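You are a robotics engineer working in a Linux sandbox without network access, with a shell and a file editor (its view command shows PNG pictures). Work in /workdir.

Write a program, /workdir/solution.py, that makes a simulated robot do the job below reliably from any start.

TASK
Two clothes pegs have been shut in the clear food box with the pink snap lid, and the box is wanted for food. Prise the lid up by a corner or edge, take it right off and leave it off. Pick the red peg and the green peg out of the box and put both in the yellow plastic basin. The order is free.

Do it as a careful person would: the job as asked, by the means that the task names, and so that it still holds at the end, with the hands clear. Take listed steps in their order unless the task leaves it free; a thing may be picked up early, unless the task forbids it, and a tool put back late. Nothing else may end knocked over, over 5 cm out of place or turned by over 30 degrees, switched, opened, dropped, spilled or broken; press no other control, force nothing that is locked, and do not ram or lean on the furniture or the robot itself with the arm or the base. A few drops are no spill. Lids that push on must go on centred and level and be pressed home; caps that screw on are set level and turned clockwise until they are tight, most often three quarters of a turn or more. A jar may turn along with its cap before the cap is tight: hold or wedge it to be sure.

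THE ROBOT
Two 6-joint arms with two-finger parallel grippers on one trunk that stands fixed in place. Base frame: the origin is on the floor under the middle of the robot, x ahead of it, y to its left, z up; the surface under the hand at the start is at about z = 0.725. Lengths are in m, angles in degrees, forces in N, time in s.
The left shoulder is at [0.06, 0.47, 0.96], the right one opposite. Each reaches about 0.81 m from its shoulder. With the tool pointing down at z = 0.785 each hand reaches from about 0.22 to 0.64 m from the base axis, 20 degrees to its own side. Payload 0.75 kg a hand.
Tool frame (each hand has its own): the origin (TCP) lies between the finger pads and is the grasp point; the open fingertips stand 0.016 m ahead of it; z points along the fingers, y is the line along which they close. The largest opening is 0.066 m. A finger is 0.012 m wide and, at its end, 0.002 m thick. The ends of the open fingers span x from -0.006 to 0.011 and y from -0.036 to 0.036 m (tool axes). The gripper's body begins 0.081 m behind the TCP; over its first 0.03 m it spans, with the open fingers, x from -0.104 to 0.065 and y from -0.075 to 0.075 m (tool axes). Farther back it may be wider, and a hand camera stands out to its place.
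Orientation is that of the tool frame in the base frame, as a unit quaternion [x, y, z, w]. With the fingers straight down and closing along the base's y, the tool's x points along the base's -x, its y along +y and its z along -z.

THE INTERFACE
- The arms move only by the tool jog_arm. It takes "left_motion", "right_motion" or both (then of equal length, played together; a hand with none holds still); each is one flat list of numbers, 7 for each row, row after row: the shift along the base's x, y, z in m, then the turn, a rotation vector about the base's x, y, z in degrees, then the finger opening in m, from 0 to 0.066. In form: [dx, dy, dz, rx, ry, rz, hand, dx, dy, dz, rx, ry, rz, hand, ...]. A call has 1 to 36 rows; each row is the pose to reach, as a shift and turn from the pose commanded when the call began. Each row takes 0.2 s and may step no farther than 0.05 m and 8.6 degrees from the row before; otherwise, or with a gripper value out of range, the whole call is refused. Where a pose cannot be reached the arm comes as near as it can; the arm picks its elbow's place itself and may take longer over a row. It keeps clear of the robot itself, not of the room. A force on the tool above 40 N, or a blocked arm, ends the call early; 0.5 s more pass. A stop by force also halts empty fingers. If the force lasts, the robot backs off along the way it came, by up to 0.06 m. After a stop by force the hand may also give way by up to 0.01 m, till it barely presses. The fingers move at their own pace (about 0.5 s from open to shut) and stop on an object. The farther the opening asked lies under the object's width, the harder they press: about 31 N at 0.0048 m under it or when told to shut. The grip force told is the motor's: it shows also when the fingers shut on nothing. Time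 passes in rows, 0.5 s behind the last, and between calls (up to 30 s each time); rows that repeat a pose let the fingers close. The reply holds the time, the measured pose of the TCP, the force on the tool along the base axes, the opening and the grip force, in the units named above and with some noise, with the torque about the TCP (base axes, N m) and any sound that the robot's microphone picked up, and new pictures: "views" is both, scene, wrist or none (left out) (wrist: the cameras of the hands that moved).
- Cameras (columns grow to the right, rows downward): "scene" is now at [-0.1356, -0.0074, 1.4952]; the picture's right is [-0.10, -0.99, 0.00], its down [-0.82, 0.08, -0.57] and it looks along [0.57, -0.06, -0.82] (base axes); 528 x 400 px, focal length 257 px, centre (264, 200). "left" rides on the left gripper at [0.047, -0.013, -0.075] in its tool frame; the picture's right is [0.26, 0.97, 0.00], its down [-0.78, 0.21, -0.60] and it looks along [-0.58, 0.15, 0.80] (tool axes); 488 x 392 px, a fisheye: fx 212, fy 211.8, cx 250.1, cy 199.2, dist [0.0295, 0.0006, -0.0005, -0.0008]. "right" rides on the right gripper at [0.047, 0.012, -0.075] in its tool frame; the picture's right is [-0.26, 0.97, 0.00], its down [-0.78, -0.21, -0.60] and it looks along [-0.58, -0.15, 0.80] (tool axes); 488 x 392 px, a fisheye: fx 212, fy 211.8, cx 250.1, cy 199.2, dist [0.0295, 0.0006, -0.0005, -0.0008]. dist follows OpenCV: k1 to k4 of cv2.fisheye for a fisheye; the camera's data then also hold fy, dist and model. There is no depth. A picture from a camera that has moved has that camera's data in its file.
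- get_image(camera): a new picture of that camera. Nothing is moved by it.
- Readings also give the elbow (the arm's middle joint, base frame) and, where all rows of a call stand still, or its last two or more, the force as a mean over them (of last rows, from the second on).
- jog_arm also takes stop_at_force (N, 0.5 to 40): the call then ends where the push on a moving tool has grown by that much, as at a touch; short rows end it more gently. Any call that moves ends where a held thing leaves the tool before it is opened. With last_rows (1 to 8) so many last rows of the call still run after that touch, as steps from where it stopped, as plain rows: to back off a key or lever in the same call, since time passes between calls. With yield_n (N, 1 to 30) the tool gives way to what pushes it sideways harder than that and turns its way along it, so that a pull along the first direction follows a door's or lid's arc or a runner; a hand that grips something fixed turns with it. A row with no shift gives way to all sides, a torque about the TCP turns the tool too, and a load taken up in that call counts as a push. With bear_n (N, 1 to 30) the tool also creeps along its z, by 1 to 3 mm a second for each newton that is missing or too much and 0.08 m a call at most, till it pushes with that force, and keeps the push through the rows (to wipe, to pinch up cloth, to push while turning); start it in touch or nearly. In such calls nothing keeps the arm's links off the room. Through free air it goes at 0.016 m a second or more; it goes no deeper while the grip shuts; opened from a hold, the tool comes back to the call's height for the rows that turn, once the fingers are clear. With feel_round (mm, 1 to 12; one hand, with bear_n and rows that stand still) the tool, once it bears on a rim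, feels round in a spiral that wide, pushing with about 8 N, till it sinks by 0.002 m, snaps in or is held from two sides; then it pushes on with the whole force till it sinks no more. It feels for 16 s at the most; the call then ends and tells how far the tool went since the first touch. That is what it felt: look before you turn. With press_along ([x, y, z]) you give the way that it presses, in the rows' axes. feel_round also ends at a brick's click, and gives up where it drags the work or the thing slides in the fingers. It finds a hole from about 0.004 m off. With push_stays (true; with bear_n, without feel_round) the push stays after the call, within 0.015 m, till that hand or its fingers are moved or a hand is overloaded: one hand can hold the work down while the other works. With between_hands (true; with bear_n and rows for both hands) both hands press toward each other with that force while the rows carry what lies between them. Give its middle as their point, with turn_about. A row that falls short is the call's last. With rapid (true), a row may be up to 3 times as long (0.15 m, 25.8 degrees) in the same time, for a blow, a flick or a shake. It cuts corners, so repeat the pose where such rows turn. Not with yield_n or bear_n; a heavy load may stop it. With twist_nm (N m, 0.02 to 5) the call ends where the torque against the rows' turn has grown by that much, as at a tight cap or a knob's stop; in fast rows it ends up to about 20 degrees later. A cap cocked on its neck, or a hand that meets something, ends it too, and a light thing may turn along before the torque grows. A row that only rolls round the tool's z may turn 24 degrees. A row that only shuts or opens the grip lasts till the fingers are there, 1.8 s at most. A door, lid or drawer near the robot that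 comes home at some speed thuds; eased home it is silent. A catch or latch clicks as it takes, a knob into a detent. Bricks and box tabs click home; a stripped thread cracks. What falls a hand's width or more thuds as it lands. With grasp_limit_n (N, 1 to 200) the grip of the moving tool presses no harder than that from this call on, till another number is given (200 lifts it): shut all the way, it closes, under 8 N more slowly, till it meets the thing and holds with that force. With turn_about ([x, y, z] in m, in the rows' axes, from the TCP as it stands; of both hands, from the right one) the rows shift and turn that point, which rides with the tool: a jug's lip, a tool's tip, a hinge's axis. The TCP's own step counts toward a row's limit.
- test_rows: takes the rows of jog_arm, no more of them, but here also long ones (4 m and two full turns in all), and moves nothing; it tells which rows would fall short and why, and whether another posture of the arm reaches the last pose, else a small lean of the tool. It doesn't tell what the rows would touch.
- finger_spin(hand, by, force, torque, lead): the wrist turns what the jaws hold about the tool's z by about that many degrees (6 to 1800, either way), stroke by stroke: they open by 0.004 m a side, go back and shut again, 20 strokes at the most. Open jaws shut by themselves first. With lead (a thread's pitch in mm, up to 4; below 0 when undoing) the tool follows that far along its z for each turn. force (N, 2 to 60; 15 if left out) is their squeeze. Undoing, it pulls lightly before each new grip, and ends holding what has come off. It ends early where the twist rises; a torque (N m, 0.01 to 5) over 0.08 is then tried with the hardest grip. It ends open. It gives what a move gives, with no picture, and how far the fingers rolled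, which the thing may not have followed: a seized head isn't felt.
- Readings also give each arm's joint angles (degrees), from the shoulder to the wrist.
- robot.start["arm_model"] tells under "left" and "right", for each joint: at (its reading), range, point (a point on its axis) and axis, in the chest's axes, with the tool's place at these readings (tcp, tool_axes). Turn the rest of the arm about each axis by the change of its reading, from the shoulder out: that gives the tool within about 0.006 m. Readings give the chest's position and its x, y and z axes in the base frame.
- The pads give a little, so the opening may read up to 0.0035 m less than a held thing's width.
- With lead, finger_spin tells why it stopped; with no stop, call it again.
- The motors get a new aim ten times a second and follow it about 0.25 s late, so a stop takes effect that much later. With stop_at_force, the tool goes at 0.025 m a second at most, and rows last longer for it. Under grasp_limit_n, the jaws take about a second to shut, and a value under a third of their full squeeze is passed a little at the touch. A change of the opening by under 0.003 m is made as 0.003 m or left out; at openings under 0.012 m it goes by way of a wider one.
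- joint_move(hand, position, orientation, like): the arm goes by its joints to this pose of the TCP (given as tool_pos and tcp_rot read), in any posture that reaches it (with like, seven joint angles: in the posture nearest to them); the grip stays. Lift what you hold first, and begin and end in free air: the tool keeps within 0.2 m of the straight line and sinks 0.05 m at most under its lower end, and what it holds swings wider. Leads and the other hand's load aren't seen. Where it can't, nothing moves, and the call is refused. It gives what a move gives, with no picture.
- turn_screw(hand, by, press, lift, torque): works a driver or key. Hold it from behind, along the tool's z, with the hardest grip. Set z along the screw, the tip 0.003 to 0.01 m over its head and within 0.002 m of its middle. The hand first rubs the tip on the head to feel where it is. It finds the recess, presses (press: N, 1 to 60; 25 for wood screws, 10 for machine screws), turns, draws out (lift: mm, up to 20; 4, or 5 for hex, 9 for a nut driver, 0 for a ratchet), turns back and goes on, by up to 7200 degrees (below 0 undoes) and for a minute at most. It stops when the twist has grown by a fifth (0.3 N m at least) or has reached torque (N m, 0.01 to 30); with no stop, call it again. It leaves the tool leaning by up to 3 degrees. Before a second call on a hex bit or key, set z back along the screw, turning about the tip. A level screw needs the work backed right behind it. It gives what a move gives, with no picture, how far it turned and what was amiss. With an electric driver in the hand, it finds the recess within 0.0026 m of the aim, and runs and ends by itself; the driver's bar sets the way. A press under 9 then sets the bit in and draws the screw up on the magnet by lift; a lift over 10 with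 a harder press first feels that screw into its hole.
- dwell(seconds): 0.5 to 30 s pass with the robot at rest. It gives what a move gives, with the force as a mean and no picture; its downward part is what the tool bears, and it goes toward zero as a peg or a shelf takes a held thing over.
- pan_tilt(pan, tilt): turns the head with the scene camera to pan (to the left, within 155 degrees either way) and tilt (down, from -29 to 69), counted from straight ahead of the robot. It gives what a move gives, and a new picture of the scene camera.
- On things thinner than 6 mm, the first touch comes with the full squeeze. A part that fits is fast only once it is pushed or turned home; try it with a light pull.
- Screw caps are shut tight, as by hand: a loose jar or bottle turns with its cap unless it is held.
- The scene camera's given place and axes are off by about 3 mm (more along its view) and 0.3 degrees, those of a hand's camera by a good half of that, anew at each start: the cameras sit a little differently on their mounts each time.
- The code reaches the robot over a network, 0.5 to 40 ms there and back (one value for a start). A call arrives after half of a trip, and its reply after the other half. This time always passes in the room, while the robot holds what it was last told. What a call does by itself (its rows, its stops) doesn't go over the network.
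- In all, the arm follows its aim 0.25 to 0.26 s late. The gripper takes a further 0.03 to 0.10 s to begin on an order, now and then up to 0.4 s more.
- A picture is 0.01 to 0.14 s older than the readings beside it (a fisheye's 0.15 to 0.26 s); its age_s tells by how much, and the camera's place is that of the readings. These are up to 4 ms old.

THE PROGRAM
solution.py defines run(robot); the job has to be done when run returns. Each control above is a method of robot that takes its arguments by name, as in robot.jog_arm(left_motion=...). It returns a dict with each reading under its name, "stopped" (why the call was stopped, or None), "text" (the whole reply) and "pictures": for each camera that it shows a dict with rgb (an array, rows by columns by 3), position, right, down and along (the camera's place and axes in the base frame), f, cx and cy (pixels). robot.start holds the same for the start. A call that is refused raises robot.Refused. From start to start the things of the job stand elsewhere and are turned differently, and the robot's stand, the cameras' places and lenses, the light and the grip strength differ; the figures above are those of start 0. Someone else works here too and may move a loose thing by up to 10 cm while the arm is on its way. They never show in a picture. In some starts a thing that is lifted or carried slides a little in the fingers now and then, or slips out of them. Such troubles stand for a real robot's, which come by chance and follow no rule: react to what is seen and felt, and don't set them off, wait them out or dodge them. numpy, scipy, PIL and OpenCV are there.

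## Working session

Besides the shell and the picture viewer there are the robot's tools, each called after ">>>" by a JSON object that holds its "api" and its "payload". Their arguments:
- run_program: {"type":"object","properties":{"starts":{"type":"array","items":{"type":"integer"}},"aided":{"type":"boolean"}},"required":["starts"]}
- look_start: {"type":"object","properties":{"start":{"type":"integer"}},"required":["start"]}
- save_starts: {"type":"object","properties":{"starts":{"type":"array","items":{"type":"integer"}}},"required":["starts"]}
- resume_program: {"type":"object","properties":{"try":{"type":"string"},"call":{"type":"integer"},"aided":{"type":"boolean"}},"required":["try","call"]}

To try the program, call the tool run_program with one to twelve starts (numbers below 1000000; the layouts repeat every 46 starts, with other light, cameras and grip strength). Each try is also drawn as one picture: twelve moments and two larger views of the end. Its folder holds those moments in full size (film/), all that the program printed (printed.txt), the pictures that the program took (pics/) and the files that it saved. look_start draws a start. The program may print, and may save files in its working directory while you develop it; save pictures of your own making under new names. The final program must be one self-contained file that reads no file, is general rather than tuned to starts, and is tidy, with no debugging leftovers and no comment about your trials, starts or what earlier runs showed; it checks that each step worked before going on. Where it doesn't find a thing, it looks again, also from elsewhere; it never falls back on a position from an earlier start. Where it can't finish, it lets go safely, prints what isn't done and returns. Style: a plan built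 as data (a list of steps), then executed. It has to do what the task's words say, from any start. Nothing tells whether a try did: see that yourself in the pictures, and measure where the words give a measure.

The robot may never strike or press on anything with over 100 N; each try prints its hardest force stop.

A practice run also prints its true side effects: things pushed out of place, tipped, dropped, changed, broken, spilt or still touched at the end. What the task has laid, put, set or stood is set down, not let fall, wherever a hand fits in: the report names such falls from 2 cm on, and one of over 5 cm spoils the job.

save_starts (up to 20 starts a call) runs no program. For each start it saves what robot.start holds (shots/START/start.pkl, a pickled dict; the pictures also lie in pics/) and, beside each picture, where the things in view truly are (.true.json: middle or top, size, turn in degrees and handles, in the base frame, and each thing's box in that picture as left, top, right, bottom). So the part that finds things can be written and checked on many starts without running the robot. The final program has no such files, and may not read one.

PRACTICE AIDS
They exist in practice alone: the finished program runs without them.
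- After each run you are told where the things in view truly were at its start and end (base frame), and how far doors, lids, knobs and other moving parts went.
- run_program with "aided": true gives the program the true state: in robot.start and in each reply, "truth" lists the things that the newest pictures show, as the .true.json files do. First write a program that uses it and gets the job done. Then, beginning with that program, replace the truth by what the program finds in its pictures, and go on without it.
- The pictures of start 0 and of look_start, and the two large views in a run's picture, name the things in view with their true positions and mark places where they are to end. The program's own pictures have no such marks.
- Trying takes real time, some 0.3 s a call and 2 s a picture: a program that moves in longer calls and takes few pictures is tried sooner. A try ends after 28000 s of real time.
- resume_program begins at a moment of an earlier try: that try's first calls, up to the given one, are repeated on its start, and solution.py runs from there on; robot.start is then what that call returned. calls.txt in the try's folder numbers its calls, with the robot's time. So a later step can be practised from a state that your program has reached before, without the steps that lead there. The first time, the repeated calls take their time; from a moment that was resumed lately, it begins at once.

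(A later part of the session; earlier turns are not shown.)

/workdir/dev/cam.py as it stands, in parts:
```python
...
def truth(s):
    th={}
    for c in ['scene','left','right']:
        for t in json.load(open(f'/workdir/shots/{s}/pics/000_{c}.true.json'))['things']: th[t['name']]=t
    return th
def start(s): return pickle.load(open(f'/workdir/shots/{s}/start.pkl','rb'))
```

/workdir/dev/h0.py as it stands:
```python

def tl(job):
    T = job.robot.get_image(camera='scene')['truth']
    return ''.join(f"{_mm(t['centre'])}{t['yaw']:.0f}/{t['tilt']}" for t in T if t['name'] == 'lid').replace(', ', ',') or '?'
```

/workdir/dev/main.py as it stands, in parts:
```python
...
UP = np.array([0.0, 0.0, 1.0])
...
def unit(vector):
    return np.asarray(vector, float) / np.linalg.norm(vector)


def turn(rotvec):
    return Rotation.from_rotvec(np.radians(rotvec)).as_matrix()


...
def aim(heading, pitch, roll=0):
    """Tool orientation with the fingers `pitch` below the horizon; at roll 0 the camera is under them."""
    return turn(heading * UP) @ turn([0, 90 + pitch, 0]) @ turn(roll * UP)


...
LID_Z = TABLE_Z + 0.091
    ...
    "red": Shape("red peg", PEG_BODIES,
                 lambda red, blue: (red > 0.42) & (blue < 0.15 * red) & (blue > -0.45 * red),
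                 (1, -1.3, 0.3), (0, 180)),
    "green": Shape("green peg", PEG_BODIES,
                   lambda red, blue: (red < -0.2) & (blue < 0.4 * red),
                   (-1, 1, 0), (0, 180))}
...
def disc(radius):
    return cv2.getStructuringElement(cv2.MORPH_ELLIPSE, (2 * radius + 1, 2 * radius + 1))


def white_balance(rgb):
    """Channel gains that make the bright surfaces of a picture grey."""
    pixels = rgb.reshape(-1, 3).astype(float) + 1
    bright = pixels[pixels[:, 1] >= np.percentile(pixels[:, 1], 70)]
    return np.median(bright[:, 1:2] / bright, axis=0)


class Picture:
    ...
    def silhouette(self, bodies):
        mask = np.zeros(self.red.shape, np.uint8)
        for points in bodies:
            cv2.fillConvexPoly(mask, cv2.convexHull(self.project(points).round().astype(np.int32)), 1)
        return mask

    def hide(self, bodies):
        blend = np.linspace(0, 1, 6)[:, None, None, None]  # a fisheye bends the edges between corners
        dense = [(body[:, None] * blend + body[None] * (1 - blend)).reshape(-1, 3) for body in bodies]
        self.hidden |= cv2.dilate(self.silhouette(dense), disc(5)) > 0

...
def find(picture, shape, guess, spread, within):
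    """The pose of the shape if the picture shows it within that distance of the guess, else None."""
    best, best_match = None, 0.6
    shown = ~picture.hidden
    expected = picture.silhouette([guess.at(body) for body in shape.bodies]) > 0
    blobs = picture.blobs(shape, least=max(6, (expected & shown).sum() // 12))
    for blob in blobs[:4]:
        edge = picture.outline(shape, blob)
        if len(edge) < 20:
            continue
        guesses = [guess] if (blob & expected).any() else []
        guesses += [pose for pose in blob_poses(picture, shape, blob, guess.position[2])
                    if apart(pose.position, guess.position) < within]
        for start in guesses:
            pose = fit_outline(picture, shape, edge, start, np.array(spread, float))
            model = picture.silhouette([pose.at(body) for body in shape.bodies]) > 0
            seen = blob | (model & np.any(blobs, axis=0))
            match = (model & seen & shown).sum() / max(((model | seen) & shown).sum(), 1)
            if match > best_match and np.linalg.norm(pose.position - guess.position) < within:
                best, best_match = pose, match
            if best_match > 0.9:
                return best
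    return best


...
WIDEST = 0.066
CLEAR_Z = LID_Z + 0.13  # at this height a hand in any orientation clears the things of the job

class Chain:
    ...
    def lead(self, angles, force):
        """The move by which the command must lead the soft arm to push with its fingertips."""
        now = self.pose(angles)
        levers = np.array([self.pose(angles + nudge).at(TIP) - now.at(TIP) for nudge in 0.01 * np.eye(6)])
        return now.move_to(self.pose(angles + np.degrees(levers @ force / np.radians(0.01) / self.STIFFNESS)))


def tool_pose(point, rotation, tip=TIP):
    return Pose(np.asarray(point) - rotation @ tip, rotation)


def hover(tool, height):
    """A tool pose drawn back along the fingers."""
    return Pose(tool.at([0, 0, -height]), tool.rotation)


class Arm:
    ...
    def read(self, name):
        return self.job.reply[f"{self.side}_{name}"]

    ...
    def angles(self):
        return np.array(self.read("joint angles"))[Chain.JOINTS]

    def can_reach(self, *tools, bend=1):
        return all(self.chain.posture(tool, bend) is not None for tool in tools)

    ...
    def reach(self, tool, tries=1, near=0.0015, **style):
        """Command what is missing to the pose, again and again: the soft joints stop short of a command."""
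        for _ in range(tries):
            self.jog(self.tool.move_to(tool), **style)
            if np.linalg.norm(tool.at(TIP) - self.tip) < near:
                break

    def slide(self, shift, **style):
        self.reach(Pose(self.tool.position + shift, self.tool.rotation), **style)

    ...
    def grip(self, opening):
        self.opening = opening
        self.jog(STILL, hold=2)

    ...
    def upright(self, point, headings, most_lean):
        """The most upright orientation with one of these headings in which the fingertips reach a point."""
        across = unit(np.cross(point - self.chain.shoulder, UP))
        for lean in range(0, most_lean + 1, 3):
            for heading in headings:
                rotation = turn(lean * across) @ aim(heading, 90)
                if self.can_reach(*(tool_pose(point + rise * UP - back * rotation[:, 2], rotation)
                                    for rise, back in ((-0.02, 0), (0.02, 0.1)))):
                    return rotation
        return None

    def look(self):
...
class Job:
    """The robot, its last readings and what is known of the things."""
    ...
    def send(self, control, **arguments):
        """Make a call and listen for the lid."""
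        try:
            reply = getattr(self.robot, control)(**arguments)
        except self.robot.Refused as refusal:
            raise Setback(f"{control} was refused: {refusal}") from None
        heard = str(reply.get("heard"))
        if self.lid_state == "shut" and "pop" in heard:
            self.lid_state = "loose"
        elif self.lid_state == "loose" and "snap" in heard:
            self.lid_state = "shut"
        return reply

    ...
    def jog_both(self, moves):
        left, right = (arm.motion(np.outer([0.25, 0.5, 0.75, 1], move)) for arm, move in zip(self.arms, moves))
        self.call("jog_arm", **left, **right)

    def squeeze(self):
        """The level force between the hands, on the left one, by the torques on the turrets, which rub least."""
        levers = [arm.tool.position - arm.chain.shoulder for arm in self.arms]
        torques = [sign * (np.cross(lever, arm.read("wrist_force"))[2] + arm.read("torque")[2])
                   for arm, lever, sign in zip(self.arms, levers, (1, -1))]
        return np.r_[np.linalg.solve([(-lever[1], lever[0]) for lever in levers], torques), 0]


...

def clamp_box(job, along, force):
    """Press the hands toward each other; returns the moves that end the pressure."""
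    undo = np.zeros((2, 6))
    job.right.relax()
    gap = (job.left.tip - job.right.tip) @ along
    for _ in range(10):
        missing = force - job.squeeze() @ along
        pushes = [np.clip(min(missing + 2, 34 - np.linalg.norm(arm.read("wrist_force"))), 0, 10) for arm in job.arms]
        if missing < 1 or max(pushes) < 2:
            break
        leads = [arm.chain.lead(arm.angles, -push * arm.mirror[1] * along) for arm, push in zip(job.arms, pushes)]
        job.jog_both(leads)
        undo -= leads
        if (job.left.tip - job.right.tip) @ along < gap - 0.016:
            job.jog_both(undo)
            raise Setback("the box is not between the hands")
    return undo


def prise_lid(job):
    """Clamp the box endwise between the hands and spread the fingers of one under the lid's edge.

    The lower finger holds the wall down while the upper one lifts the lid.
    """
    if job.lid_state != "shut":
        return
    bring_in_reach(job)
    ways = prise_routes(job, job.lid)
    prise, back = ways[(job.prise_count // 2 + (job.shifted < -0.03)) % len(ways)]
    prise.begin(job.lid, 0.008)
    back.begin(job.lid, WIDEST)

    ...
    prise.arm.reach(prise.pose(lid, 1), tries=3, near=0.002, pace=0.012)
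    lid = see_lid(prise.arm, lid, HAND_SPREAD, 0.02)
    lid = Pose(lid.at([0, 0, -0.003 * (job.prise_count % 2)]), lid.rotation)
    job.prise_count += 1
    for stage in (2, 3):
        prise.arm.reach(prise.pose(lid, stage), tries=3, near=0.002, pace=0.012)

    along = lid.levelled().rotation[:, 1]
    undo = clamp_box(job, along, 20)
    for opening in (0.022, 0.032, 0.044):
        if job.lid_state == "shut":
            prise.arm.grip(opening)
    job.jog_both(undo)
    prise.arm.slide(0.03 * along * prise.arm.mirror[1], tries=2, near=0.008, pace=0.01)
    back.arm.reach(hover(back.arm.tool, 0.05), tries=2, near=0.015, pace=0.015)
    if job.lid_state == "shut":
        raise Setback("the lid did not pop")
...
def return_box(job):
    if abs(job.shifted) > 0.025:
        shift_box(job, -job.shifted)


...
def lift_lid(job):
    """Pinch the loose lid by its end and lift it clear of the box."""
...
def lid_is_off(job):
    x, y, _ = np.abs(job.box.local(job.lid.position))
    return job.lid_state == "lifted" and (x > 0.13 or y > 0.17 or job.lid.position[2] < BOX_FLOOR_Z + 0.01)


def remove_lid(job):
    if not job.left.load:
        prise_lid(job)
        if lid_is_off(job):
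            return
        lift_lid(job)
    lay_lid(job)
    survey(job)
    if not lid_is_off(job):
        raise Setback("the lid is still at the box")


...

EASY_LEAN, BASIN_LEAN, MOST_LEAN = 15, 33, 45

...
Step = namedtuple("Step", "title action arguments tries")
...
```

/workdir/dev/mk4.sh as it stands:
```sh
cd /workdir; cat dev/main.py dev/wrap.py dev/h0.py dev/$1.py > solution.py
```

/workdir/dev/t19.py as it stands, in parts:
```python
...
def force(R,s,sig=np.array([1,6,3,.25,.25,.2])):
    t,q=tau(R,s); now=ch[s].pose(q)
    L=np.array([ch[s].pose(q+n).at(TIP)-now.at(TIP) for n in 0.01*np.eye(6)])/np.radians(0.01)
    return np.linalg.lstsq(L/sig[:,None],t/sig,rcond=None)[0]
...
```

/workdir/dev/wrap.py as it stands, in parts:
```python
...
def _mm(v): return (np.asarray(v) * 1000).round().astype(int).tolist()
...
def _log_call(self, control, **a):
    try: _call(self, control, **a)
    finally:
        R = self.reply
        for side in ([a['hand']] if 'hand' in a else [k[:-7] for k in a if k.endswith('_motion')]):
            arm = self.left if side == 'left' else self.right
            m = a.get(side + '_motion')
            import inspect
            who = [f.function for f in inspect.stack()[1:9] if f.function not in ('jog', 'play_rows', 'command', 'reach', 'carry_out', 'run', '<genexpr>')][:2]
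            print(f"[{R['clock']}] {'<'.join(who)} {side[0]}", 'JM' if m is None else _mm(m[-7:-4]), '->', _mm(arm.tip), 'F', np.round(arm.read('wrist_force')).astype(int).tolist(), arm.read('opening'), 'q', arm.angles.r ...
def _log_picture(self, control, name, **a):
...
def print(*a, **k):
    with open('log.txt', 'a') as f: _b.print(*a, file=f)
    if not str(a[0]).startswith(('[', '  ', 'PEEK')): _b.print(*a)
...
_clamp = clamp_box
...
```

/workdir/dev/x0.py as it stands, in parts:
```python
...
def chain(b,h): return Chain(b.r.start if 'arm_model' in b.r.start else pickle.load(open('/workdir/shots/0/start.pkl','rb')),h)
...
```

```bash
cd /workdir && for s in 119 100 115 146; do echo "== $s"; grep -v "park\|look<\|travel" runs/049_start$s/log.txt | awk '/grip<prise_lid/{c++} {print} c>=1 && /prise_lid<<module> r/{exit}' | cut -c1-150 | sed 's/ q  *$//; s/<<module>//'; done
```

```text
== 119
  PIC #1 scene 
   FIND #1 basin ([397, -130, 780], [-10.6, 2.8, 176.4], 'moved', [-103, -130, 4]) 0.1
   FIND #1 lid ([397, 183, 818], [0.8, -1.8, 0.9], 'moved', [-103, 183, 2]) 0.0
  PIC #2 right 
   FIND #2 lid ([413, 177, 825], [2.5, 3.2, -3.4], 'moved', [15, -6, 7]) 0.0
[18.6] prise_lid r [37, 15, -52] -> [401, 92, 854] F [-10, -12, 6] 0.066
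[19.5] prise_lid r [2, 4, 26] -> [402, 94, 857] F [-4, -3, -6] 0.066
  PIC #3 right 
   FIND #3 lid ([417, 176, 827], [2.3, 3.3, -3.5], 'moved', [4, 0, 1]) 0.1
[21.9] prise_lid r [-2, 13, -47] -> [402, 107, 833] F [-8, -15, 8] 0.066
[22.8] prise_lid r [3, 2, 0] -> [404, 110, 832] F [-10, -13, 6] 0.066
[23.7] prise_lid r [0, 12, 0] -> [405, 122, 833] F [-10, -16, 6] 0.066
  PIC #4 left 
   FIND #4 lid ([399, 187, 807], [0.9, 1.0, -0.5], 'moved', [2, 4, -11]) 0.1
[26.5] prise_lid l [25, -26, -35] -> [403, 298, 857] F [-9, 2, 7] 0.0089
[27.4] prise_lid l [2, 2, -2] -> [405, 299, 854] F [-9, -1, 8] 0.0089
  PIC #5 left 
   FIND #5 lid ([400, 187, 808], [1.0, 1.1, -0.5], 'moved', [1, 0, 1]) 0.0
[30.4] prise_lid l [-3, -17, -66] -> [403, 283, 787] F [-5, 1, 11] 0.0089
[31.3] prise_lid l [-3, 1, 2] -> [403, 283, 790] F [3, -1, 6] 0.0089
[32.5] prise_lid l [8, -21, 13] -> [404, 265, 793] F [-8, 3, -8] 0.0089
[33.4] prise_lid l [-10, 2, -15] -> [404, 266, 789] F [5, 1, 6] 0.0089
[34.4] relax<clamp_box r [2, 0, 9] -> [406, 123, 833] F [3, 2, -2] 0.066
[35.7] jog_both<clamp_box l [-2, -5, 1] -> [401, 263, 789] F [1, 3, 7] 0.0089
[35.7] jog_both<clamp_box r [-7, 7, 7] -> [405, 124, 834] F [-6, -13, 1] 0.066
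[37.0] jog_both<clamp_box l [-2, -5, 1] -> [403, 263, 788] F [-2, 10, 3] 0.0089
[37.0] jog_both<clamp_box r [-7, 7, 7] -> [405, 125, 835] F [-1, -13, -1] 0.066
[38.4] jog_both<clamp_box l [-2, -5, 1] -> [403, 263, 788] F [3, 16, 3] 0.0092
[38.4] jog_both<clamp_box r [-7, 7, 7] -> [405, 126, 836] F [-5, -22, 0] 0.066
[39.7] jog_both<clamp_box l [-1, -2, 0] -> [405, 264, 788] F [-1, 17, 3] 0.0092
[39.7] jog_both<clamp_box r [-2, 2, 2] -> [406, 127, 838] F [-4, -22, 2] 0.066
[41.1] jog_both<clamp_box l [-1, -1, 0] -> [405, 265, 787] F [-1, 21, 1] 0.0092
[41.1] jog_both<clamp_box r [-2, 2, 2] -> [406, 127, 840] F [-1, -22, 1] 0.066
  CLAMP [ 0. 20.  0.] [[-1.0, 21.0, 1.0], [-1.0, -22.0, 1.0]]
[42.6] grip<prise_lid l [0, 0, 0] -> [405, 265, 787] F [0, 18, 0] 0.0228
[44.1] grip<prise_lid l [0, 0, 0] -> [405, 265, 786] F [-1, 18, 0] 0.032
[45.9] grip<prise_lid l [0, 0, 0] -> [405, 265, 788] F [-2, 22, 3] 0.0409
[47.2] jog_both<prise_lid l [9, 18, -3] -> [403, 264, 789] F [2, -2, 1] 0.0429
[47.2] jog_both<prise_lid r [24, -24, -24] -> [407, 125, 837] F [6, 10, -2] 0.066
[48.6] slide<prise_lid l [0, 31, 0] -> [405, 294, 789] F [6, -1, 2] 0.0439
[50.1] prise_lid r [-8, -43, 34] -> [400, 81, 856] F [12, 16, -8] 0.066
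== 100
  PIC #1 scene 
   FIND #1 basin ([405, 37, 778], [0.2, -5.8, -0.3], 'moved', [-95, 37, 2]) 0.1
   FIND #1 lid ([399, 294, 817], [1.1, -1.7, 0.2], 'moved', [-101, 294, 1]) 0.1
  PIC #2 left 
   FIND #2 lid ([393, 294, 806], [0.8, 2.2, 0.5], 'moved', [-5, 0, -11]) 0.1
[13.4] shift_box<bring_in_reach l [-7, -8, -95] -> [389, 395, 775] F [-2, 2, 5] 0.05
[14.5] shift_box<bring_in_reach l [9, 1, 14] -> [390, 395, 777] F [-2, -1, -8] 0.05
[17.2] shift_box<bring_in_reach l [-4, -48, -2] -> [390, 348, 777] F [11, 2, -8] 0.05
[18.2] slide<shift_box l [0, 17, 0] -> [390, 362, 777] F [5, -1, -8] 0.05
[19.3] shift_box<bring_in_reach l [6, 29, 44] -> [394, 390, 818] F [-2, -1, -8] 0.05
  PIC #3 scene 
   FIND #3 basin ([405, 37, 778], [0.2, -5.8, 0.6], 'moved', [-95, 37, 2]) 0.1
   FIND #3 lid ([400, 274, 818], [1.2, -1.9, -7.3], 'moved', [-100, 274, 2]) 0.0
  PIC #4 right 
   FIND #4 lid ([409, 266, 815], [1.5, 2.8, -10.2], 'moved', [9, -8, -3]) 0.0
[35.7] prise_lid r [36, 12, -56] -> [381, 189, 840] F [-7, -19, 8] 0.0659
  PIC #5 right 
   FIND #5 lid ([413, 266, 816], [1.4, 3.0, -10.3], 'moved', [3, 0, 1]) 0.0
[38.2] prise_lid r [5, 17, -24] -> [386, 207, 815] F [-6, -22, 8] 0.0659
[39.1] prise_lid r [0, 12, 0] -> [390, 218, 814] F [-7, -26, 10] 0.0659
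  PIC #6 left 
   FIND #6 lid ([389, 259, 817], [-1.0, 2.5, -9.4], 'moved', [-11, -14, -1]) 0.0
[41.9] prise_lid l [3, -46, -36] -> [412, 371, 862] F [-1, 0, 6] 0.009
  PIC #7 left 
   FIND #7 lid ([391, 261, 818], [-0.9, 2.7, -9.7], 'moved', [2, 1, 1]) 0.0
[44.9] prise_lid l [-3, -16, -64] -> [407, 354, 796] F [-7, 0, 8] 0.009
[45.8] prise_lid l [7, 3, 11] -> [410, 355, 798] F [-4, -2, -8] 0.009
[47.0] prise_lid l [-9, -20, -1] -> [409, 343, 798] F [7, 10, -12] 0.0091
[47.9] prise_lid l [-3, -6, -1] -> [409, 342, 799] F [6, 14, -11] 0.0092
[48.9] prise_lid l [-7, -5, -9] -> [408, 340, 797] F [7, 14, 4] 0.0094
[49.8] relax<clamp_box r [2, 1, 6] -> [397, 215, 813] F [-7, -26, 7] 0.0659
[51.1] jog_both<clamp_box l [-2, -3, -1] -> [406, 337, 797] F [4, 16, 5] 0.0091
[51.1] jog_both<clamp_box r [-3, 3, 5] -> [400, 213, 814] F [-5, -27, 7] 0.0659
[52.5] jog_both<clamp_box l [-1, -2, 0] -> [405, 336, 797] F [-1, 14, 8] 0.0092
[52.5] jog_both<clamp_box r [-1, 2, 2] -> [401, 213, 813] F [-7, -36, 7] 0.0659
  CLAMP [-2. 16.  0.] [[-1.0, 14.0, 8.0], [-7.0, -36.0, 7.0]]
[54.0] grip<prise_lid l [0, 0, 0] -> [404, 336, 795] F [2, 14, 5] 0.0217
[55.6] grip<prise_lid l [0, 0, 0] -> [404, 335, 795] F [1, 16, 4] 0.03 q  pop 
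[56.9] jog_both<prise_lid l [3, 5, 1] -> [403, 335, 795] F [1, 11, 3] 0.0305 q  snap 
[56.9] jog_both<prise_lid r [4, -4, -7] -> [405, 211, 813] F [4, -1, 2] 0.0659 q  snap 
[58.3] slide<prise_lid l [8, 31, 0] -> [403, 356, 795] F [-7, -3, 8] 0.0316
[59.2] slide<prise_lid l [5, 8, 0] -> [407, 364, 795] F [-7, -2, 8] 0.0316
[60.8] prise_lid r [-26, -31, 39] -> [365, 187, 833] F [6, 22, -12] 0.0659
== 115
  PIC #1 scene 
   FIND #1 basin ([649, -168, 778], [-4.8, 0.1, 169.0], 'moved', [149, -168, 2]) 0.1
   FIND #1 lid ([580, 99, 819], [0.4, -1.3, 0.0], 'moved', [80, 99, 3]) 0.1
  PIC #2 right 
   FIND #2 lid ([582, 99, 816], [0.7, 0.7, -0.7], 'moved', [2, 0, -4]) 0.0
[19.2] prise_lid r [23, 22, -62] -> [565, 23, 842] F [-15, -11, 6] 0.0659
  PIC #3 right 
   FIND #3 lid ([583, 99, 815], [0.6, 0.8, -0.7], 'moved', [1, 0, 0]) 0.0
[21.6] prise_lid r [2, 15, -27] -> [568, 38, 815] F [-15, -14, 7] 0.0659
[22.6] prise_lid r [1, 11, 0] -> [572, 49, 815] F [-18, -14, 7] 0.0659
  PIC #4 left 
   FIND #4 lid ([595, 109, 812], [0.2, 0.7, 1.5], 'moved', [15, 10, -7]) 0.0
[25.2] prise_lid l [24, -20, -35] -> [593, 221, 858] F [-13, 3, 6] 0.0077
[26.2] prise_lid l [3, 0, 0] -> [596, 221, 858] F [-12, 4, 6] 0.0077
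  PIC #5 left 
   FIND #5 lid ([594, 108, 812], [-0.0, 1.0, 1.0], 'moved', [-1, 0, 0]) 0.0
[29.2] prise_lid l [-1, -17, -65] -> [593, 204, 793] F [-12, 5, 10] 0.0077
[30.3] prise_lid l [1, -19, 0] -> [595, 186, 794] F [-14, 5, 8] 0.0077
[31.3] relax<clamp_box r [3, 1, 10] -> [574, 50, 819] F [-16, -13, 4] 0.0659
[32.6] jog_both<clamp_box l [-5, -12, 3] -> [597, 186, 794] F [-13, 10, 9] 0.0077
[32.6] jog_both<clamp_box r [-10, 12, 6] -> [575, 50, 820] F [-2, -11, 2] 0.0659
[34.0] jog_both<clamp_box l [-5, -12, 3] -> [597, 185, 795] F [-15, 20, 8] 0.0077
[34.0] jog_both<clamp_box r [-10, 12, 6] -> [575, 50, 820] F [-6, -18, 4] 0.0659
[35.4] jog_both<clamp_box l [-4, -10, 2] -> [600, 186, 796] F [-16, 24, 8] 0.0077
[35.4] jog_both<clamp_box r [-8, 10, 5] -> [578, 50, 824] F [-5, -23, 5] 0.0662
[36.7] jog_both<clamp_box l [-2, -4, 1] -> [600, 185, 796] F [-13, 25, 8] 0.0077
[36.7] jog_both<clamp_box r [-3, 4, 2] -> [578, 49, 824] F [-12, -30, 6] 0.0662
  CLAMP [ 0. 18.  0.] [[-13.0, 25.0, 8.0], [-12.0, -30.0, 6.0]]
[38.2] grip<prise_lid l [0, 0, 0] -> [601, 185, 796] F [-11, 25, 8] 0.0205 q  pop 
[39.6] jog_both<prise_lid l [16, 37, -8] -> [600, 186, 795] F [7, 0, 3] 0.0218
[39.6] jog_both<prise_lid r [30, -37, -18] -> [578, 50, 824] F [7, 5, 0] 0.0659
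[41.0] slide<prise_lid l [4, 32, 17] -> [597, 216, 791] F [15, -4, -14] 0.0218
[42.5] prise_lid r [-18, -36, 40] -> [555, 17, 843] F [16, 12, -8] 0.0659
== 146
  PIC #1 scene 
   FIND #1 basin ([401, 41, 778], [0.3, -5.6, -0.1], 'moved', [-99, 41, 2]) 0.1
   FIND #1 lid ([395, 296, 817], [1.1, -0.7, 0.5], 'moved', [-105, 296, 1]) 0.0
  PIC #2 left 
   FIND #2 lid ([396, 294, 813], [1.0, 1.9, 0.3], 'moved', [1, -2, -4]) 0.1
[13.5] shift_box<bring_in_reach l [-2, -10, -86] -> [387, 393, 781] F [-8, 0, 5] 0.0499
[14.5] shift_box<bring_in_reach l [8, 3, 3] -> [393, 394, 783] F [-9, -2, 3] 0.0499
[17.3] shift_box<bring_in_reach l [0, -49, 7] -> [394, 348, 782] F [8, 2, -7] 0.0499
[18.2] slide<shift_box l [0, 17, 0] -> [395, 363, 782] F [10, -1, -10] 0.0499
[19.4] shift_box<bring_in_reach l [4, 28, 45] -> [397, 391, 824] F [-2, -1, -8] 0.0499
  PIC #3 scene 
   FIND #3 basin ([401, 41, 778], [0.4, -5.6, -0.3], 'moved', [-99, 41, 2]) 0.1
   FIND #3 lid ([394, 275, 817], [1.0, -0.7, 1.0], 'moved', [-106, 275, 1]) 0.0
  PIC #4 right 
   FIND #4 lid ([410, 266, 815], [1.8, 2.8, -2.7], 'moved', [16, -9, -3]) 0.1
[36.0] prise_lid r [37, 14, -58] -> [390, 188, 833] F [-6, -16, 10] 0.0661
  PIC #5 right 
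   FIND #5 lid ([413, 265, 815], [1.7, 3.1, -2.9], 'moved', [3, 0, 1]) 0.0
[38.4] prise_lid r [0, 17, -23] -> [392, 204, 809] F [-5, -19, 10] 0.0661
[39.6] prise_lid r [0, 13, 1] -> [394, 217, 809] F [-5, -22, 11] 0.0661
  PIC #6 left 
   FIND #6 lid ([385, 265, 816], [-1.1, 2.4, -1.8], 'moved', [-8, -10, -1]) 0.1
[42.4] prise_lid l [12, -39, -34] -> [393, 377, 861] F [-8, -2, 6] 0.0087
[43.3] prise_lid l [0, 0, -2] -> [394, 377, 859] F [-8, -3, 8] 0.0087
  PIC #7 left 
   FIND #7 lid ([388, 265, 816], [-1.2, 2.4, -1.9], 'moved', [3, 0, 0]) 0.0
[46.3] prise_lid l [-1, -17, -64] -> [393, 362, 794] F [-6, 0, 8] 0.0087
[47.5] prise_lid l [-6, -21, 0] -> [391, 343, 793] F [7, 3, 4] 0.0087
[48.5] prise_lid l [9, 1, 12] -> [393, 342, 796] F [-6, 2, -12] 0.009
[49.4] relax<clamp_box r [2, 1, 9] -> [394, 217, 808] F [1, 3, -1] 0.0661
[50.8] jog_both<clamp_box l [-3, -5, -1] -> [394, 341, 797] F [-1, 7, -6] 0.0087
[50.8] jog_both<clamp_box r [-8, 7, 9] -> [395, 217, 809] F [2, -4, 0] 0.0661
[52.3] jog_both<clamp_box l [-3, -5, -1] -> [395, 341, 797] F [-2, 13, -7] 0.0087
[52.3] jog_both<clamp_box r [-8, 7, 9] -> [397, 218, 813] F [4, -3, -2] 0.0661
[53.6] jog_both<clamp_box l [-2, -4, 0] -> [396, 342, 797] F [-1, 19, -10] 0.0087
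[53.6] jog_both<clamp_box r [-6, 5, 6] -> [397, 218, 816] F [-2, -26, 4] 0.0661
  CLAMP [-2. 20.  0.] [[-1.0, 19.0, -10.0], [-2.0, -26.0, 4.0]]
[55.2] grip<prise_lid l [0, 0, 0] -> [396, 342, 797] F [-2, 15, -8] 0.0203 q  pop 
[56.6] jog_both<prise_lid l [9, 14, 2] -> [394, 341, 797] F [-5, -1, -7] 0.022
[56.6] jog_both<prise_lid r [22, -18, -24] -> [396, 216, 810] F [0, 1, -2] 0.0661
[58.0] slide<prise_lid l [2, 32, 0] -> [395, 371, 799] F [-4, -4, -6] 0.0217
[59.5] prise_lid r [-30, -32, 34] -> [365, 185, 828] F [8, 19, -13] 0.0661
```

```bash
cd /workdir && cp dev/main.py dev/main_v4.py && python3 - <<'EOF'
import re
s=open('dev/main.py').read()
def rep(a,b):
    global s
    assert s.count(a)==1,(s.count(a),a)
    s=s.replace(a,b)
rep('''        """The most upright orientation with one of these headings in which the fingertips reach a point."""
        across = unit(np.cross(point - self.chain.shoulder, UP))
        for lean in range(0, most_lean + 1, 3):
            for heading in headings:
                rotation = turn(lean * across) @ aim(heading, 90)
                if self.can_reach(*(tool_pose(point + rise * UP - back * rotation[:, 2], rotation)
                                    for rise, back in ((-0.02, 0), (0.02, 0.1)))):
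                    return rotation
        return None
''','''        """An orientation with the fingers down on a point, at the first heading that the wrist can roll to.

        The hand leans toward the shoulder as far as it takes to keep the elbow bent:
        in a stretched arm the joints' friction reads as a large force.
        """
        across = unit(np.cross(point - self.chain.shoulder, UP))
        for heading in headings:
            for lean in range(LEAST_LEAN, most_lean + 1, 3):
                tool = tool_pose(point, turn(lean * across) @ aim(heading, 90))
                posture = self.chain.posture(tool, 1)
                if (posture is not None and posture[2] > 60 - 0.6 * lean and abs(posture[5] - self.angles[5]) < 170
                        and self.can_reach(hover(tool, -0.02), hover(tool, 0.12))):
                    return tool.rotation
        return None
''')
rep('''CLEAR_Z = LID_Z + 0.13''','''LEAST_LEAN = 12  # keeps the backs of the fingers off the box's far wall
CLEAR_Z = LID_Z + 0.13''')
rep('''            match = (model & seen & shown).sum() / max(((model | seen) & shown).sum(), 1)
''','''            either = (model | seen) & shown
            match = (either & grown(model) & grown(seen)).sum() / max(either.sum(), 1)
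''')
rep('''def white_balance(rgb):''','''def grown(mask, radius=1):
    return cv2.dilate(mask.astype(np.uint8), disc(radius)) > 0


def white_balance(rgb):''')
rep('''cv2.dilate(self.silhouette(dense), disc(5)) > 0''','''grown(self.silhouette(dense), 5)''')
rep('(red > 0.42) & (blue < 0.15','(red > 0.36) & (blue < 0.15')
rep('(red < -0.2) & (blue < 0.4 * red)','(red < -0.18) & (blue < 0.4 * red)')
open('dev/main.py','w').write(s)
EOF
cat dev/t26.py | head -40; ls shots | wc -l; cat dev/cam.py | head -30
```

```text
import sys,time,numpy as np,cv2
sys.path.insert(0,'dev')
from main import *
import main
from cam import truth,start
np.set_printoptions(precision=2,suppress=True,linewidth=200)
class R: Refused=RuntimeError
t=PRISES[0]; print(t.rotation, t.rotation[:,1]@unit([0,1,-.1])*np.sign(t.rotation[2,1]))
t=prising(-34,14); print(t.rotation[:,1]@unit([0,1,-.1])*np.sign(t.rotation[2,1]))
import main_v3
M=np.array([1,-1,1]); print(backing(10,36).rotation*np.outer(M,M)-main_v3.backing(80,36).rotation, backing(10,36).tip*M, main_v3.backing(80,36).tip)
idx=lambda L,t:[k for k,u in enumerate(L) if u is t][0]
for s in range(46):
    r=R(); r.start=start(s); T=truth(s); job=Job(r)
    tl=Pose(np.array(T['lid']['centre']),LEVEL)
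    out=[]
    for p,b in (job.arms,job.arms[::-1]):
        for d in np.arange(0,0.15,0.005):
            lid=Pose(tl.position-[0,d,0],LEVEL)
            rp,rb=route_to(p,lid,PRISES,PRISE_PATH),route_to(b,lid,BACKINGS,BACK_PATH)
            if rp and rb:
                out.append(f"d{d:.3f} p{idx(PRISES,rp.touch)} {p.chain.posture(rp.pose(lid,3),-1).round().astype(int).tolist()} b{idx(BACKINGS,rb.touch)} {b.chain.posture(rb.pose(lid,3),1).round().astype(int).tolist()}".replace(', ',',')); break
        else: out.append(f'none {rp is not None} {rb is not None}')
    print(s,tl.position[:2],' | '.join(out))
48
import numpy as np, json, pickle, cv2
def proj(c,P):
    P=np.atleast_2d(P)-np.array(c['position'])
    X=P@np.array(c['right']);Y=P@np.array(c['down']);Z=P@np.array(c['along'])
    if c.get('model')=='fisheye':
        r=np.hypot(X,Y)+1e-12;th=np.arctan2(r,Z);k=c['dist']
        td=th*(1+k[0]*th**2+k[1]*th**4+k[2]*th**6+k[3]*th**8)
        return np.c_[c['cx']+c['f']*td*X/r,c['cy']+c['fy']*td*Y/r]
    return np.c_[c['cx']+c['f']*X/Z,c['cy']+c['f']*Y/Z]
def truth(s):
    th={}
    for c in ['scene','left','right']:
        for t in json.load(open(f'/workdir/shots/{s}/pics/000_{c}.true.json'))['things']: th[t['name']]=t
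    return th
def start(s): return pickle.load(open(f'/workdir/shots/{s}/start.pkl','rb'))
```

```bash
cd /workdir && cat > dev/t32.py <<'EOF'
import sys,time,numpy as np,cv2
sys.path.insert(0,'dev')
from main import *
import main
from cam import truth,start
class R: Refused=RuntimeError
def lean(arm,p):
    r=arm.upright(p,[0],51)
    if r is None: return '  -  '
    return f"{np.degrees(np.arccos(-r[2,2])):2.0f}/{arm.chain.posture(tool_pose(p,r),1)[2]:2.0f}"
for s in range(46):
    r=R(); r.start=start(s); T=truth(s); job=Job(r)
    box=np.array(T['lid']['centre']); b=np.array(T['plastic basin']['centre'])
    peg=np.r_[box[:2]+[0.03,0.01],0.77]; bf=np.r_[b[:2],0.735]
    print(f'{s:2d}',box[:2].round(2),b[:2].round(2),'peg L',lean(job.left,peg),'R',lean(job.right,peg),' basin L',lean(job.left,bf),'R',lean(job.right,bf))
EOF
python3 dev/t32.py
```

```text
 0 [0.45 0.02] [ 0.36 -0.23] peg L 12/53 R 24/53  basin L   -   R 12/122
 1 [0.41 0.1 ] [ 0.44 -0.18] peg L 12/86 R 36/53  basin L   -   R 12/99
 2 [0.4  0.11] [ 0.38 -0.13] peg L 12/90 R 36/51  basin L 33/54 R 12/101
 3 [0.49 0.05] [ 0.52 -0.23] peg L 15/56 R 39/53  basin L   -   R 12/87
 4 [0.4  0.08] [ 0.58 -0.19] peg L 12/84 R 27/49  basin L   -   R 12/63
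 5 [0.53 0.15] [ 0.46 -0.13] peg L 12/64 R   -    basin L   -   R 12/85
 6 [0.45 0.19] [ 0.59 -0.13] peg L 12/93 R   -    basin L   -   R 18/53
 7 [0.39 0.15] [ 0.39 -0.13] peg L 12/99 R   -    basin L 36/55 R 12/101
 8 [0.4  0.29] [0.41 0.04] peg L 12/132 R   -    basin L 12/91 R 15/55
 9 [0.45 0.1 ] [ 0.57 -0.23] peg L 12/75 R 42/51  basin L   -   R 12/71
10 [0.53 0.1 ] [ 0.46 -0.18] peg L 15/56 R   -    basin L   -   R 12/95
11 [0.4  0.24] [ 0.46 -0.12] peg L 12/111 R   -    basin L   -   R 12/83
12 [0.4  0.25] [ 0.35 -0.04] peg L 12/112 R   -    basin L 12/62 R 12/88
13 [0.42 0.05] [ 0.53 -0.24] peg L 12/73 R 24/51  basin L   -   R 12/86
14 [0.51 0.1 ] [ 0.57 -0.19] peg L 12/56 R   -    basin L   -   R 12/64
15 [0.45 0.15] [ 0.57 -0.14] peg L 12/86 R   -    basin L   -   R 15/56
16 [0.4  0.15] [ 0.52 -0.11] peg L 12/98 R   -    basin L   -   R 12/65
17 [0.54 0.15] [ 0.48 -0.1 ] peg L 12/59 R   -    basin L   -   R 12/74
18 [0.55 0.1 ] [ 0.52 -0.2 ] peg L 18/50 R   -    basin L   -   R 12/82
19 [0.4  0.23] [ 0.49 -0.13] peg L 12/110 R   -    basin L   -   R 12/77
20 [0.5 0.1] [ 0.55 -0.19] peg L 12/61 R   -    basin L   -   R 12/71
21 [0.51 0.15] [ 0.54 -0.08] peg L 12/69 R   -    basin L   -   R 15/52
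22 [0.48 0.1 ] [ 0.58 -0.2 ] peg L 12/69 R   -    basin L   -   R 12/61
23 [0.58 0.1 ] [ 0.65 -0.17] peg L 24/49 R   -    basin L   -   R 27/51
24 [0.4  0.15] [ 0.45 -0.13] peg L 12/97 R   -    basin L   -   R 12/88
25 [0.4  0.02] [ 0.55 -0.24] peg L 12/67 R 15/53  basin L   -   R 12/82
26 [0.45 0.09] [ 0.6 -0.2] peg L 12/73 R 39/50  basin L   -   R 12/53
27 [0.4  0.18] [ 0.4  -0.13] peg L 12/104 R   -    basin L 39/58 R 12/97
28 [0.45 0.24] [ 0.46 -0.06] peg L 12/100 R   -    basin L 24/49 R 12/69
29 [0.49 0.1 ] [ 0.42 -0.18] peg L 12/63 R   -    basin L   -   R 12/104
30 [0.4  0.07] [ 0.38 -0.18] peg L 12/82 R 27/51  basin L   -   R 12/112
31 [0.45 0.22] [ 0.44 -0.13] peg L 12/98 R   -    basin L   -   R 12/91
32 [0.4  0.22] [ 0.4  -0.08] peg L 12/110 R   -    basin L 21/51 R 12/87
33 [0.47 0.1 ] [ 0.62 -0.16] peg L 12/71 R   -    basin L   -   R 21/54
34 [0.4  0.33] [0.36 0.07] peg L 12/121 R   -    basin L 12/94 R 15/53
35 [0.49 0.1 ] [ 0.48 -0.18] peg L 12/64 R   -    basin L   -   R 12/89
36 [0.4  0.34] [ 0.48 -0.01] peg L 12/126 R   -    basin L 18/51 R 15/52
37 [0.46 0.1 ] [ 0.39 -0.14] peg L 12/73 R   -    basin L   -   R 12/102
38 [0.4  0.28] [0.53 0.  ] peg L 12/115 R   -    basin L 27/51 R 27/50
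39 [0.44 0.15] [ 0.47 -0.13] peg L 12/90 R   -    basin L   -   R 12/83
40 [0.46 0.05] [ 0.39 -0.2 ] peg L 12/59 R 33/52  basin L   -   R 12/113
41 [0.49 0.1 ] [ 0.5  -0.19] peg L 12/66 R   -    basin L   -   R 12/87
42 [0.45 0.16] [ 0.39 -0.12] peg L 12/89 R   -    basin L 33/52 R 12/99
43 [0.51 0.05] [ 0.68 -0.22] peg L 18/53 R   -    basin L   -   R 27/52
44 [0.38 0.05] [ 0.52 -0.21] peg L 12/81 R 18/50  basin L   -   R 12/84
45 [0.45 0.23] [ 0.37 -0.05] peg L 12/99 R   -    basin L 12/55 R 12/87
```

```bash
cd /workdir && python3 - <<'EOF'
s=open('dev/main.py').read()
def rep(a,b):
    global s
    assert s.count(a)==1,(s.count(a),a)
    s=s.replace(a,b)
rep('posture[2] > 60 - 0.6 * lean','posture[2] > 72 - 0.6 * lean')
rep('EASY_LEAN, BASIN_LEAN, MOST_LEAN = 15, 33, 45','EASY_LEAN, BASIN_LEAN, MOST_LEAN = 24, 33, 45')
rep('''        elif self.lid_state == "loose" and "snap" in heard:''','''        elif "snap" in heard and (self.lid_state == "loose" or self.left.load == "lid"):''')
rep('''        leads = [arm.chain.lead(arm.angles, -push * arm.mirror[1] * along) for arm, push in zip(job.arms, pushes)]
''','''        leads = [arm.chain.lead(arm.angles, -push * (arm.mirror[1] * along + DOWN[arm is backer] * UP))
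                 for arm, push in zip(job.arms, pushes)]
''')
rep('def clamp_box(job, along, force):','DOWN = [0, 0.2]\n\n\ndef clamp_box(job, backer, along, force):')
rep('clamp_box(job, along, 20)','clamp_box(job, back.arm, along, 20)')
rep('''    job.jog_both(undo)
    prise.arm.slide(0.03 * along * prise.arm.mirror[1], tries=2, near=0.008, pace=0.01)
    back.arm.reach(hover(back.arm.tool, 0.05), tries=2, near=0.015, pace=0.015)
''','''    prise.arm.grip(prise.arm.opening - 0.010)  # a lid that drops on the rim snaps shut again
    job.jog_both(undo)
    for arm, distance in ((prise.arm, 0.03), (back.arm, 0.015)):
        arm.slide(distance * along * arm.mirror[1], tries=2, near=0.005, pace=0.008)
    back.arm.reach(hover(back.arm.tool, 0.05), tries=2, near=0.015, pace=0.015)
''')
rep('''        prise_lid(job)
        if lid_is_off(job):
            return
        lift_lid(job)
''','''        if lid_is_off(job):
            return
        prise_lid(job)
        return_box(job)
        lift_lid(job)
''')
open('dev/main.py','w').write(s)
w=open('dev/wrap.py').read()
w=w.replace("def clamp_box(job, along, force):\n    undo = _clamp(job, along, force)","def clamp_box(job, *a):\n    undo = _clamp(job, *a)")
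w=w.replace("R.get('heard') or '', R['stopped'] or '')","R.get('heard') or '', R['stopped'] or '', *[l[l.find('(row'):][:90] for l in R['text'].splitlines() if 'out of reach' in l])")
open('dev/wrap.py','w').write(w)
EOF
python3 dev/t32.py | awk '{print $1,$6,$7,$8,$9,$10,$11,$12,$13,$14,$15,$16,$17}' | sed 's/peg //; s/basin //' | paste - - -; cat dev/h5.py dev/h7.py
```

```text
0 -0.23] L 18/63 R 27/58 L - R 12/122 	1 0.44 -0.18] L 12/86 R 36/53 L - R 12/99	2 -0.13] L 12/90 R 36/51 L 33/54 R 12/101 
3 -0.23] L 21/66 R 39/53 L - R 12/87 	4 -0.19] L 12/84 R 30/54 L - R 15/67 	5 -0.13] L 15/69 R - L - R 12/85 
6 -0.13] L 12/93 R - L - R 24/63 	7 -0.13] L 12/99 R - L 36/55 R 12/101 	8 L 12/132 R - L 12/91 R 21/64  
9 0.57 -0.23] L 12/75 R 42/51 L - R 12/71	10 0.46 -0.18] L 18/61 R - L - R 12/95	11 -0.12] L 12/111 R - L - R 12/83 
12 -0.04] L 12/112 R - L 15/67 R 12/88 	13 -0.24] L 12/73 R 27/56 L - R 12/86 	14 0.57 -0.19] L 18/66 R - L - R 15/68
15 -0.14] L 12/86 R - L - R 21/65 	16 -0.11] L 12/98 R - L - R 12/65 	17 -0.1 ] L 15/64 R - L - R 12/74
18 0.52 -0.2 ] L 24/61 R - L - R	19 -0.13] L 12/110 R - L - R 12/77 	20 -0.19] L 15/65 R - L - R 12/71 
21 -0.08] L 12/69 R - L - R 21/62 	22 0.58 -0.2 ] L 12/69 R - L - R	23 0.65 -0.17] L 30/59 R - L - R 30/56
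24 -0.13] L 12/97 R - L - R 12/88 	25 -0.24] L 12/67 R 21/63 L - R 12/82 	26 -0.2] L 12/73 R 39/50 L - R 18/64 
27 -0.13] L 12/104 R - L 39/58 R 12/97 	28 -0.06] L 12/100 R - L 30/59 R 12/69 	29 0.42 -0.18] L 15/68 R - L - R 12/104
30 -0.18] L 12/82 R 30/57 L - R 12/112 	31 -0.13] L 12/98 R - L - R 12/91 	32 -0.08] L 12/110 R - L 27/61 R 12/87 
33 0.62 -0.16] L 12/71 R - L - R 24/59	34 L 12/121 R - L 12/94 R 21/63  	35 0.48 -0.18] L 15/69 R - L - R 12/89
36 -0.01] L 12/126 R - L 24/63 R 21/62 	37 0.39 -0.14] L 12/73 R - L - R 12/102	38 ] L 12/115 R - L 30/56 R 30/55 
39 -0.13] L 12/90 R - L - R 12/83 	40 -0.2 ] L 15/64 R 36/57 L - R 12/113	41 0.5 -0.19] L 12/66 R - L - R 12/87
42 -0.12] L 12/89 R - L 33/52 R 12/99 	43 -0.22] L 24/63 R - L - R 30/57 	44 -0.21] L 12/81 R 24/61 L - R 12/84 
45 -0.05] L 12/99 R - L 18/65 R 12/87 		
PLAN = [Step("find", survey, (), 1), Step("prise", prise_lid, (), 4)]
_clamp2 = clamp_box
def clamp_box(job, along, force):
    a = tl(job); g = job.left.tip - job.right.tip
    undo = _clamp2(job, along, force)
    print('clamp', a, tl(job), job.squeeze().round(0)[:2], _mm(g - (job.left.tip - job.right.tip)), [int(np.linalg.norm(a.read('wrist_force'))) for a in job.arms])
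    return undo
_grip = Arm.grip
def _g(self, o):
    _grip(self, o); print(self.side, o, self.read('opening'), self.job.lid_state, tl(self.job))
Arm.grip = _g
def tb(job):
    T = job.robot.get_image(camera='scene')['truth']
    D = {t['name']: t for t in T}
    return ' '.join(f"{n[-3:]}{_mm(D[n]['centre'])}{D[n]['yaw']:.0f}/{D[n]['tilt']}" for n in ('lid', 'food box') if n in D).replace(', ', ',')
def test(job):
    job.left.opening = 0.008; l = job.left
    print(tb(job), _mm(l.tip))
    undo = clamp_box(job, np.array([0, 1., 0]), FORCE)
    print(tb(job), _mm(l.tip), job.squeeze().round(), [int(np.linalg.norm(a.read('wrist_force'))) for a in job.arms])
    for o in np.arange(0.014, 0.037, 0.004):
        l.grip(o); print(l.read('opening'), tb(job), _mm(l.tip), job.squeeze().round(), job.lid_state)
        if job.lid_state != 'shut': break
PLAN = [Step("test", test, (), 1)]
FORCE = 20
```

```bash
cd /workdir && sed -n 24,32p runs/049_start119/calls.txt; cat > dev/h10.py <<'EOF'
def tb(job):
    T = job.robot.get_image(camera='scene')['truth']
    D = {t['name']: t for t in T}
    return ' '.join(f"{n[-3:]}{_mm(D[n]['centre'])}{D[n]['yaw']:.0f}/{D[n]['tilt']}" for n in ('lid', 'food box') if n in D).replace(', ', ',')
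def test(job):
    job.left.opening = 0.008; l = job.left; r = job.right
    print(tb(job), _mm(l.tip), _mm(r.tip))
    along = np.array([0, 1., 0])
    undo = clamp_box(job, r, along, FORCE)
    print(tb(job), _mm(l.tip), _mm(r.tip), job.squeeze().round(), [int(np.linalg.norm(a.read('wrist_force'))) for a in job.arms])
    for o in (0.022, 0.032):
        l.grip(o); print(l.read('opening'), tb(job), _mm(l.tip), job.squeeze().round(), job.lid_state)
        if job.lid_state != 'shut': break
    l.grip(l.opening - 0.01); print('close', tb(job), job.lid_state)
    job.jog_both(undo); print('undo', tb(job), job.lid_state)
    for arm, distance in ((l, 0.03), (r, 0.015)):
        arm.slide(distance * along * arm.mirror[1], tries=2, near=0.005, pace=0.008); print('out', tb(job), job.lid_state, _mm(arm.tip))
PLAN = [Step("test", test, (), 1)]
FORCE = 20
DOWN = [0, 0.25]
EOF
sh dev/mk4.sh h10
```

```text
24 28.4 s get_image
25 30.4 s jog_arm
26 31.3 s jog_arm
27 32.5 s jog_arm
28 33.4 s jog_arm
29 34.4 s jog_arm
30 35.7 s jog_arm
31 37.0 s jog_arm
32 38.4 s jog_arm
```

>>> {"api": "resume_program", "payload": {"try": "049_start119", "call": 28, "aided": true}}

```text
start 119: the program ran to its end; ended at 50 s after 20 calls; force stops 0; side effects: none; picture: runs/054_start119/film.png
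truly, at the start (base frame, m): food box middle [0.4, 0.184, 0.789], turned 90.0 degrees; plastic basin middle [0.404, -0.126, 0.751], turned -113.0 degrees; lid middle [0.4, 0.184, 0.816], turned 90.0 degrees; round chopping board middle [0.42, 0.184, 0.742], turned 90.0 degrees; clothes peg middle [0.601, 0.378, 0.73], turned 90.0 degrees; clothes peg jaw middle [0.601, 0.389, 0.73], turned to -0.0 degrees (shut 0.0, open 26.0)
truly, at the end (base frame, m): food box middle [0.401, 0.187, 0.789], turned 92.0 degrees; plastic basin middle [0.404, -0.126, 0.751], turned -113.0 degrees; lid middle [0.401, 0.187, 0.817], turned 93.0 degrees; clothes peg jaw middle [0.416, 0.212, 0.769], turned to -0.0 degrees (shut 0.0, open 26.0); round chopping board middle [0.42, 0.184, 0.742], turned 90.0 degrees; clothes peg middle [0.601, 0.378, 0.73], turned 90.0 degrees; clothes peg jaw middle [0.601, 0.389, 0.73], turned to -0.0 degrees (shut 0.0, open 26.0)
truly, parts that move: clothes peg jaw turns from 0 (shut) to 26 (open) degrees: -0 at the start, -0 to -0 on the way, -0 at the end; clothes peg jaw turns from 0 (shut) to 26 (open) degrees: -0 at the start, -0 to -0 on the way, -0 at the end; clothes peg jaw turns from 0 (shut) to 26 (open) degrees: -0 at the start, -0 to -0 on the way, -0 at the end; clothes peg jaw turns from 0 (shut) to 26 (open) degrees: -0 at the start, -0 to -0 on the way, -0 at the end; clothes peg jaw turns from 0 (shut) to 26 (open) degrees: -0 at the start, -0 to -0 on the way, -0 at the end; clothes peg jaw turns from 0 (shut) to 26 (open) degrees: -0 at the start, -0 to -0 on the way, -0 at the end; clothes peg jaw turns from 0 (shut) to 26 (open) degrees: -0 at the start, -0 to -0 on the way, -0 at the end; clothes peg jaw turns from 0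 (shut) to 26 (open) degrees: -0 at the start, -0 to -0 on the way, -0 at the end
lid[400,187,816]90/0 box[400,187,789]90/0 [404, 266, 789] [406, 123, 833]
lid[401,186,816]91/0 box[401,186,789]91/0 [402, 262, 788] [401, 124, 822] [-1. 20.  0.] [20, 32]
0.0205 lid[401,186,816]91/0 box[401,186,789]91/0 [403, 262, 789] [-1. 20.  0.] shut
0.03 lid[401,186,819]90/2 box[401,186,789]92/0 [405, 262, 791] [-1. 19.  0.] loose
close lid[402,186,818]92/1 box[402,187,789]91/1 loose
undo lid[401,187,817]93/0 box[401,187,789]92/0 loose
out lid[401,187,817]93/0 box[401,187,789]92/0 loose [401, 294, 788]
out lid[401,187,817]93/0 box[401,187,789]92/0 loose [405, 107, 821]
Done: the lid is off and both pegs are in the basin.
```

>>> {"api": "resume_program", "payload": {"try": "049_start119", "call": 29, "aided": true}}

```text
start 119: the program ran to its end; ended at 51 s after 19 calls; force stops 0; side effects: none; picture: runs/055_start119/film.png
truly, at the start (base frame, m): food box middle [0.4, 0.184, 0.789], turned 90.0 degrees; plastic basin middle [0.404, -0.126, 0.751], turned -113.0 degrees; lid middle [0.4, 0.184, 0.816], turned 90.0 degrees; round chopping board middle [0.42, 0.184, 0.742], turned 90.0 degrees; clothes peg middle [0.601, 0.378, 0.73], turned 90.0 degrees; clothes peg jaw middle [0.601, 0.389, 0.73], turned to -0.0 degrees (shut 0.0, open 26.0)
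truly, at the end (base frame, m): food box middle [0.403, 0.187, 0.789], turned 93.0 degrees; plastic basin middle [0.404, -0.126, 0.751], turned -113.0 degrees; lid middle [0.403, 0.187, 0.816], turned 92.0 degrees; clothes peg jaw middle [0.418, 0.213, 0.769], turned to -0.0 degrees (shut 0.0, open 26.0); round chopping board middle [0.42, 0.184, 0.742], turned 90.0 degrees; clothes peg middle [0.601, 0.378, 0.73], turned 90.0 degrees; clothes peg jaw middle [0.601, 0.389, 0.73], turned to -0.0 degrees (shut 0.0, open 26.0)
truly, parts that move: clothes peg jaw turns from 0 (shut) to 26 (open) degrees: -0 at the start, -0 to -0 on the way, -0 at the end; clothes peg jaw turns from 0 (shut) to 26 (open) degrees: -0 at the start, -0 to -0 on the way, -0 at the end; clothes peg jaw turns from 0 (shut) to 26 (open) degrees: -0 at the start, -0 to -0 on the way, -0 at the end; clothes peg jaw turns from 0 (shut) to 26 (open) degrees: -0 at the start, -0 to -0 on the way, -0 at the end; clothes peg jaw turns from 0 (shut) to 26 (open) degrees: -0 at the start, -0 to -0 on the way, -0 at the end; clothes peg jaw turns from 0 (shut) to 26 (open) degrees: -0 at the start, -0 to -0 on the way, -0 at the end; clothes peg jaw turns from 0 (shut) to 26 (open) degrees: -0 at the start, -0 to -0 on the way, -0 at the end; clothes peg jaw turns from 0 (shut) to 26 (open) degrees: -0 at the start, -0 to -0 on the way, -0 at the end
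lid[400,187,816]90/0 box[400,187,789]90/0 [403, 266, 788] [407, 123, 832]
lid[401,187,818]90/2 box[401,186,791]90/2 [403, 262, 788] [402, 125, 825] [-3. 21.  0.] [22, 31]
0.0198 lid[401,187,819]90/1 box[401,186,791]90/2 [404, 262, 789] [-1. 22.  0.] loose
close lid[402,186,820]89/1 box[402,186,792]90/1 shut
undo lid[403,187,816]92/0 box[403,187,789]93/0 shut
out lid[403,187,816]92/0 box[403,187,789]93/0 shut [403, 295, 789]
out lid[403,187,816]92/0 box[403,187,789]93/0 shut [408, 108, 828]
Done: the lid is off and both pegs are in the basin.
```

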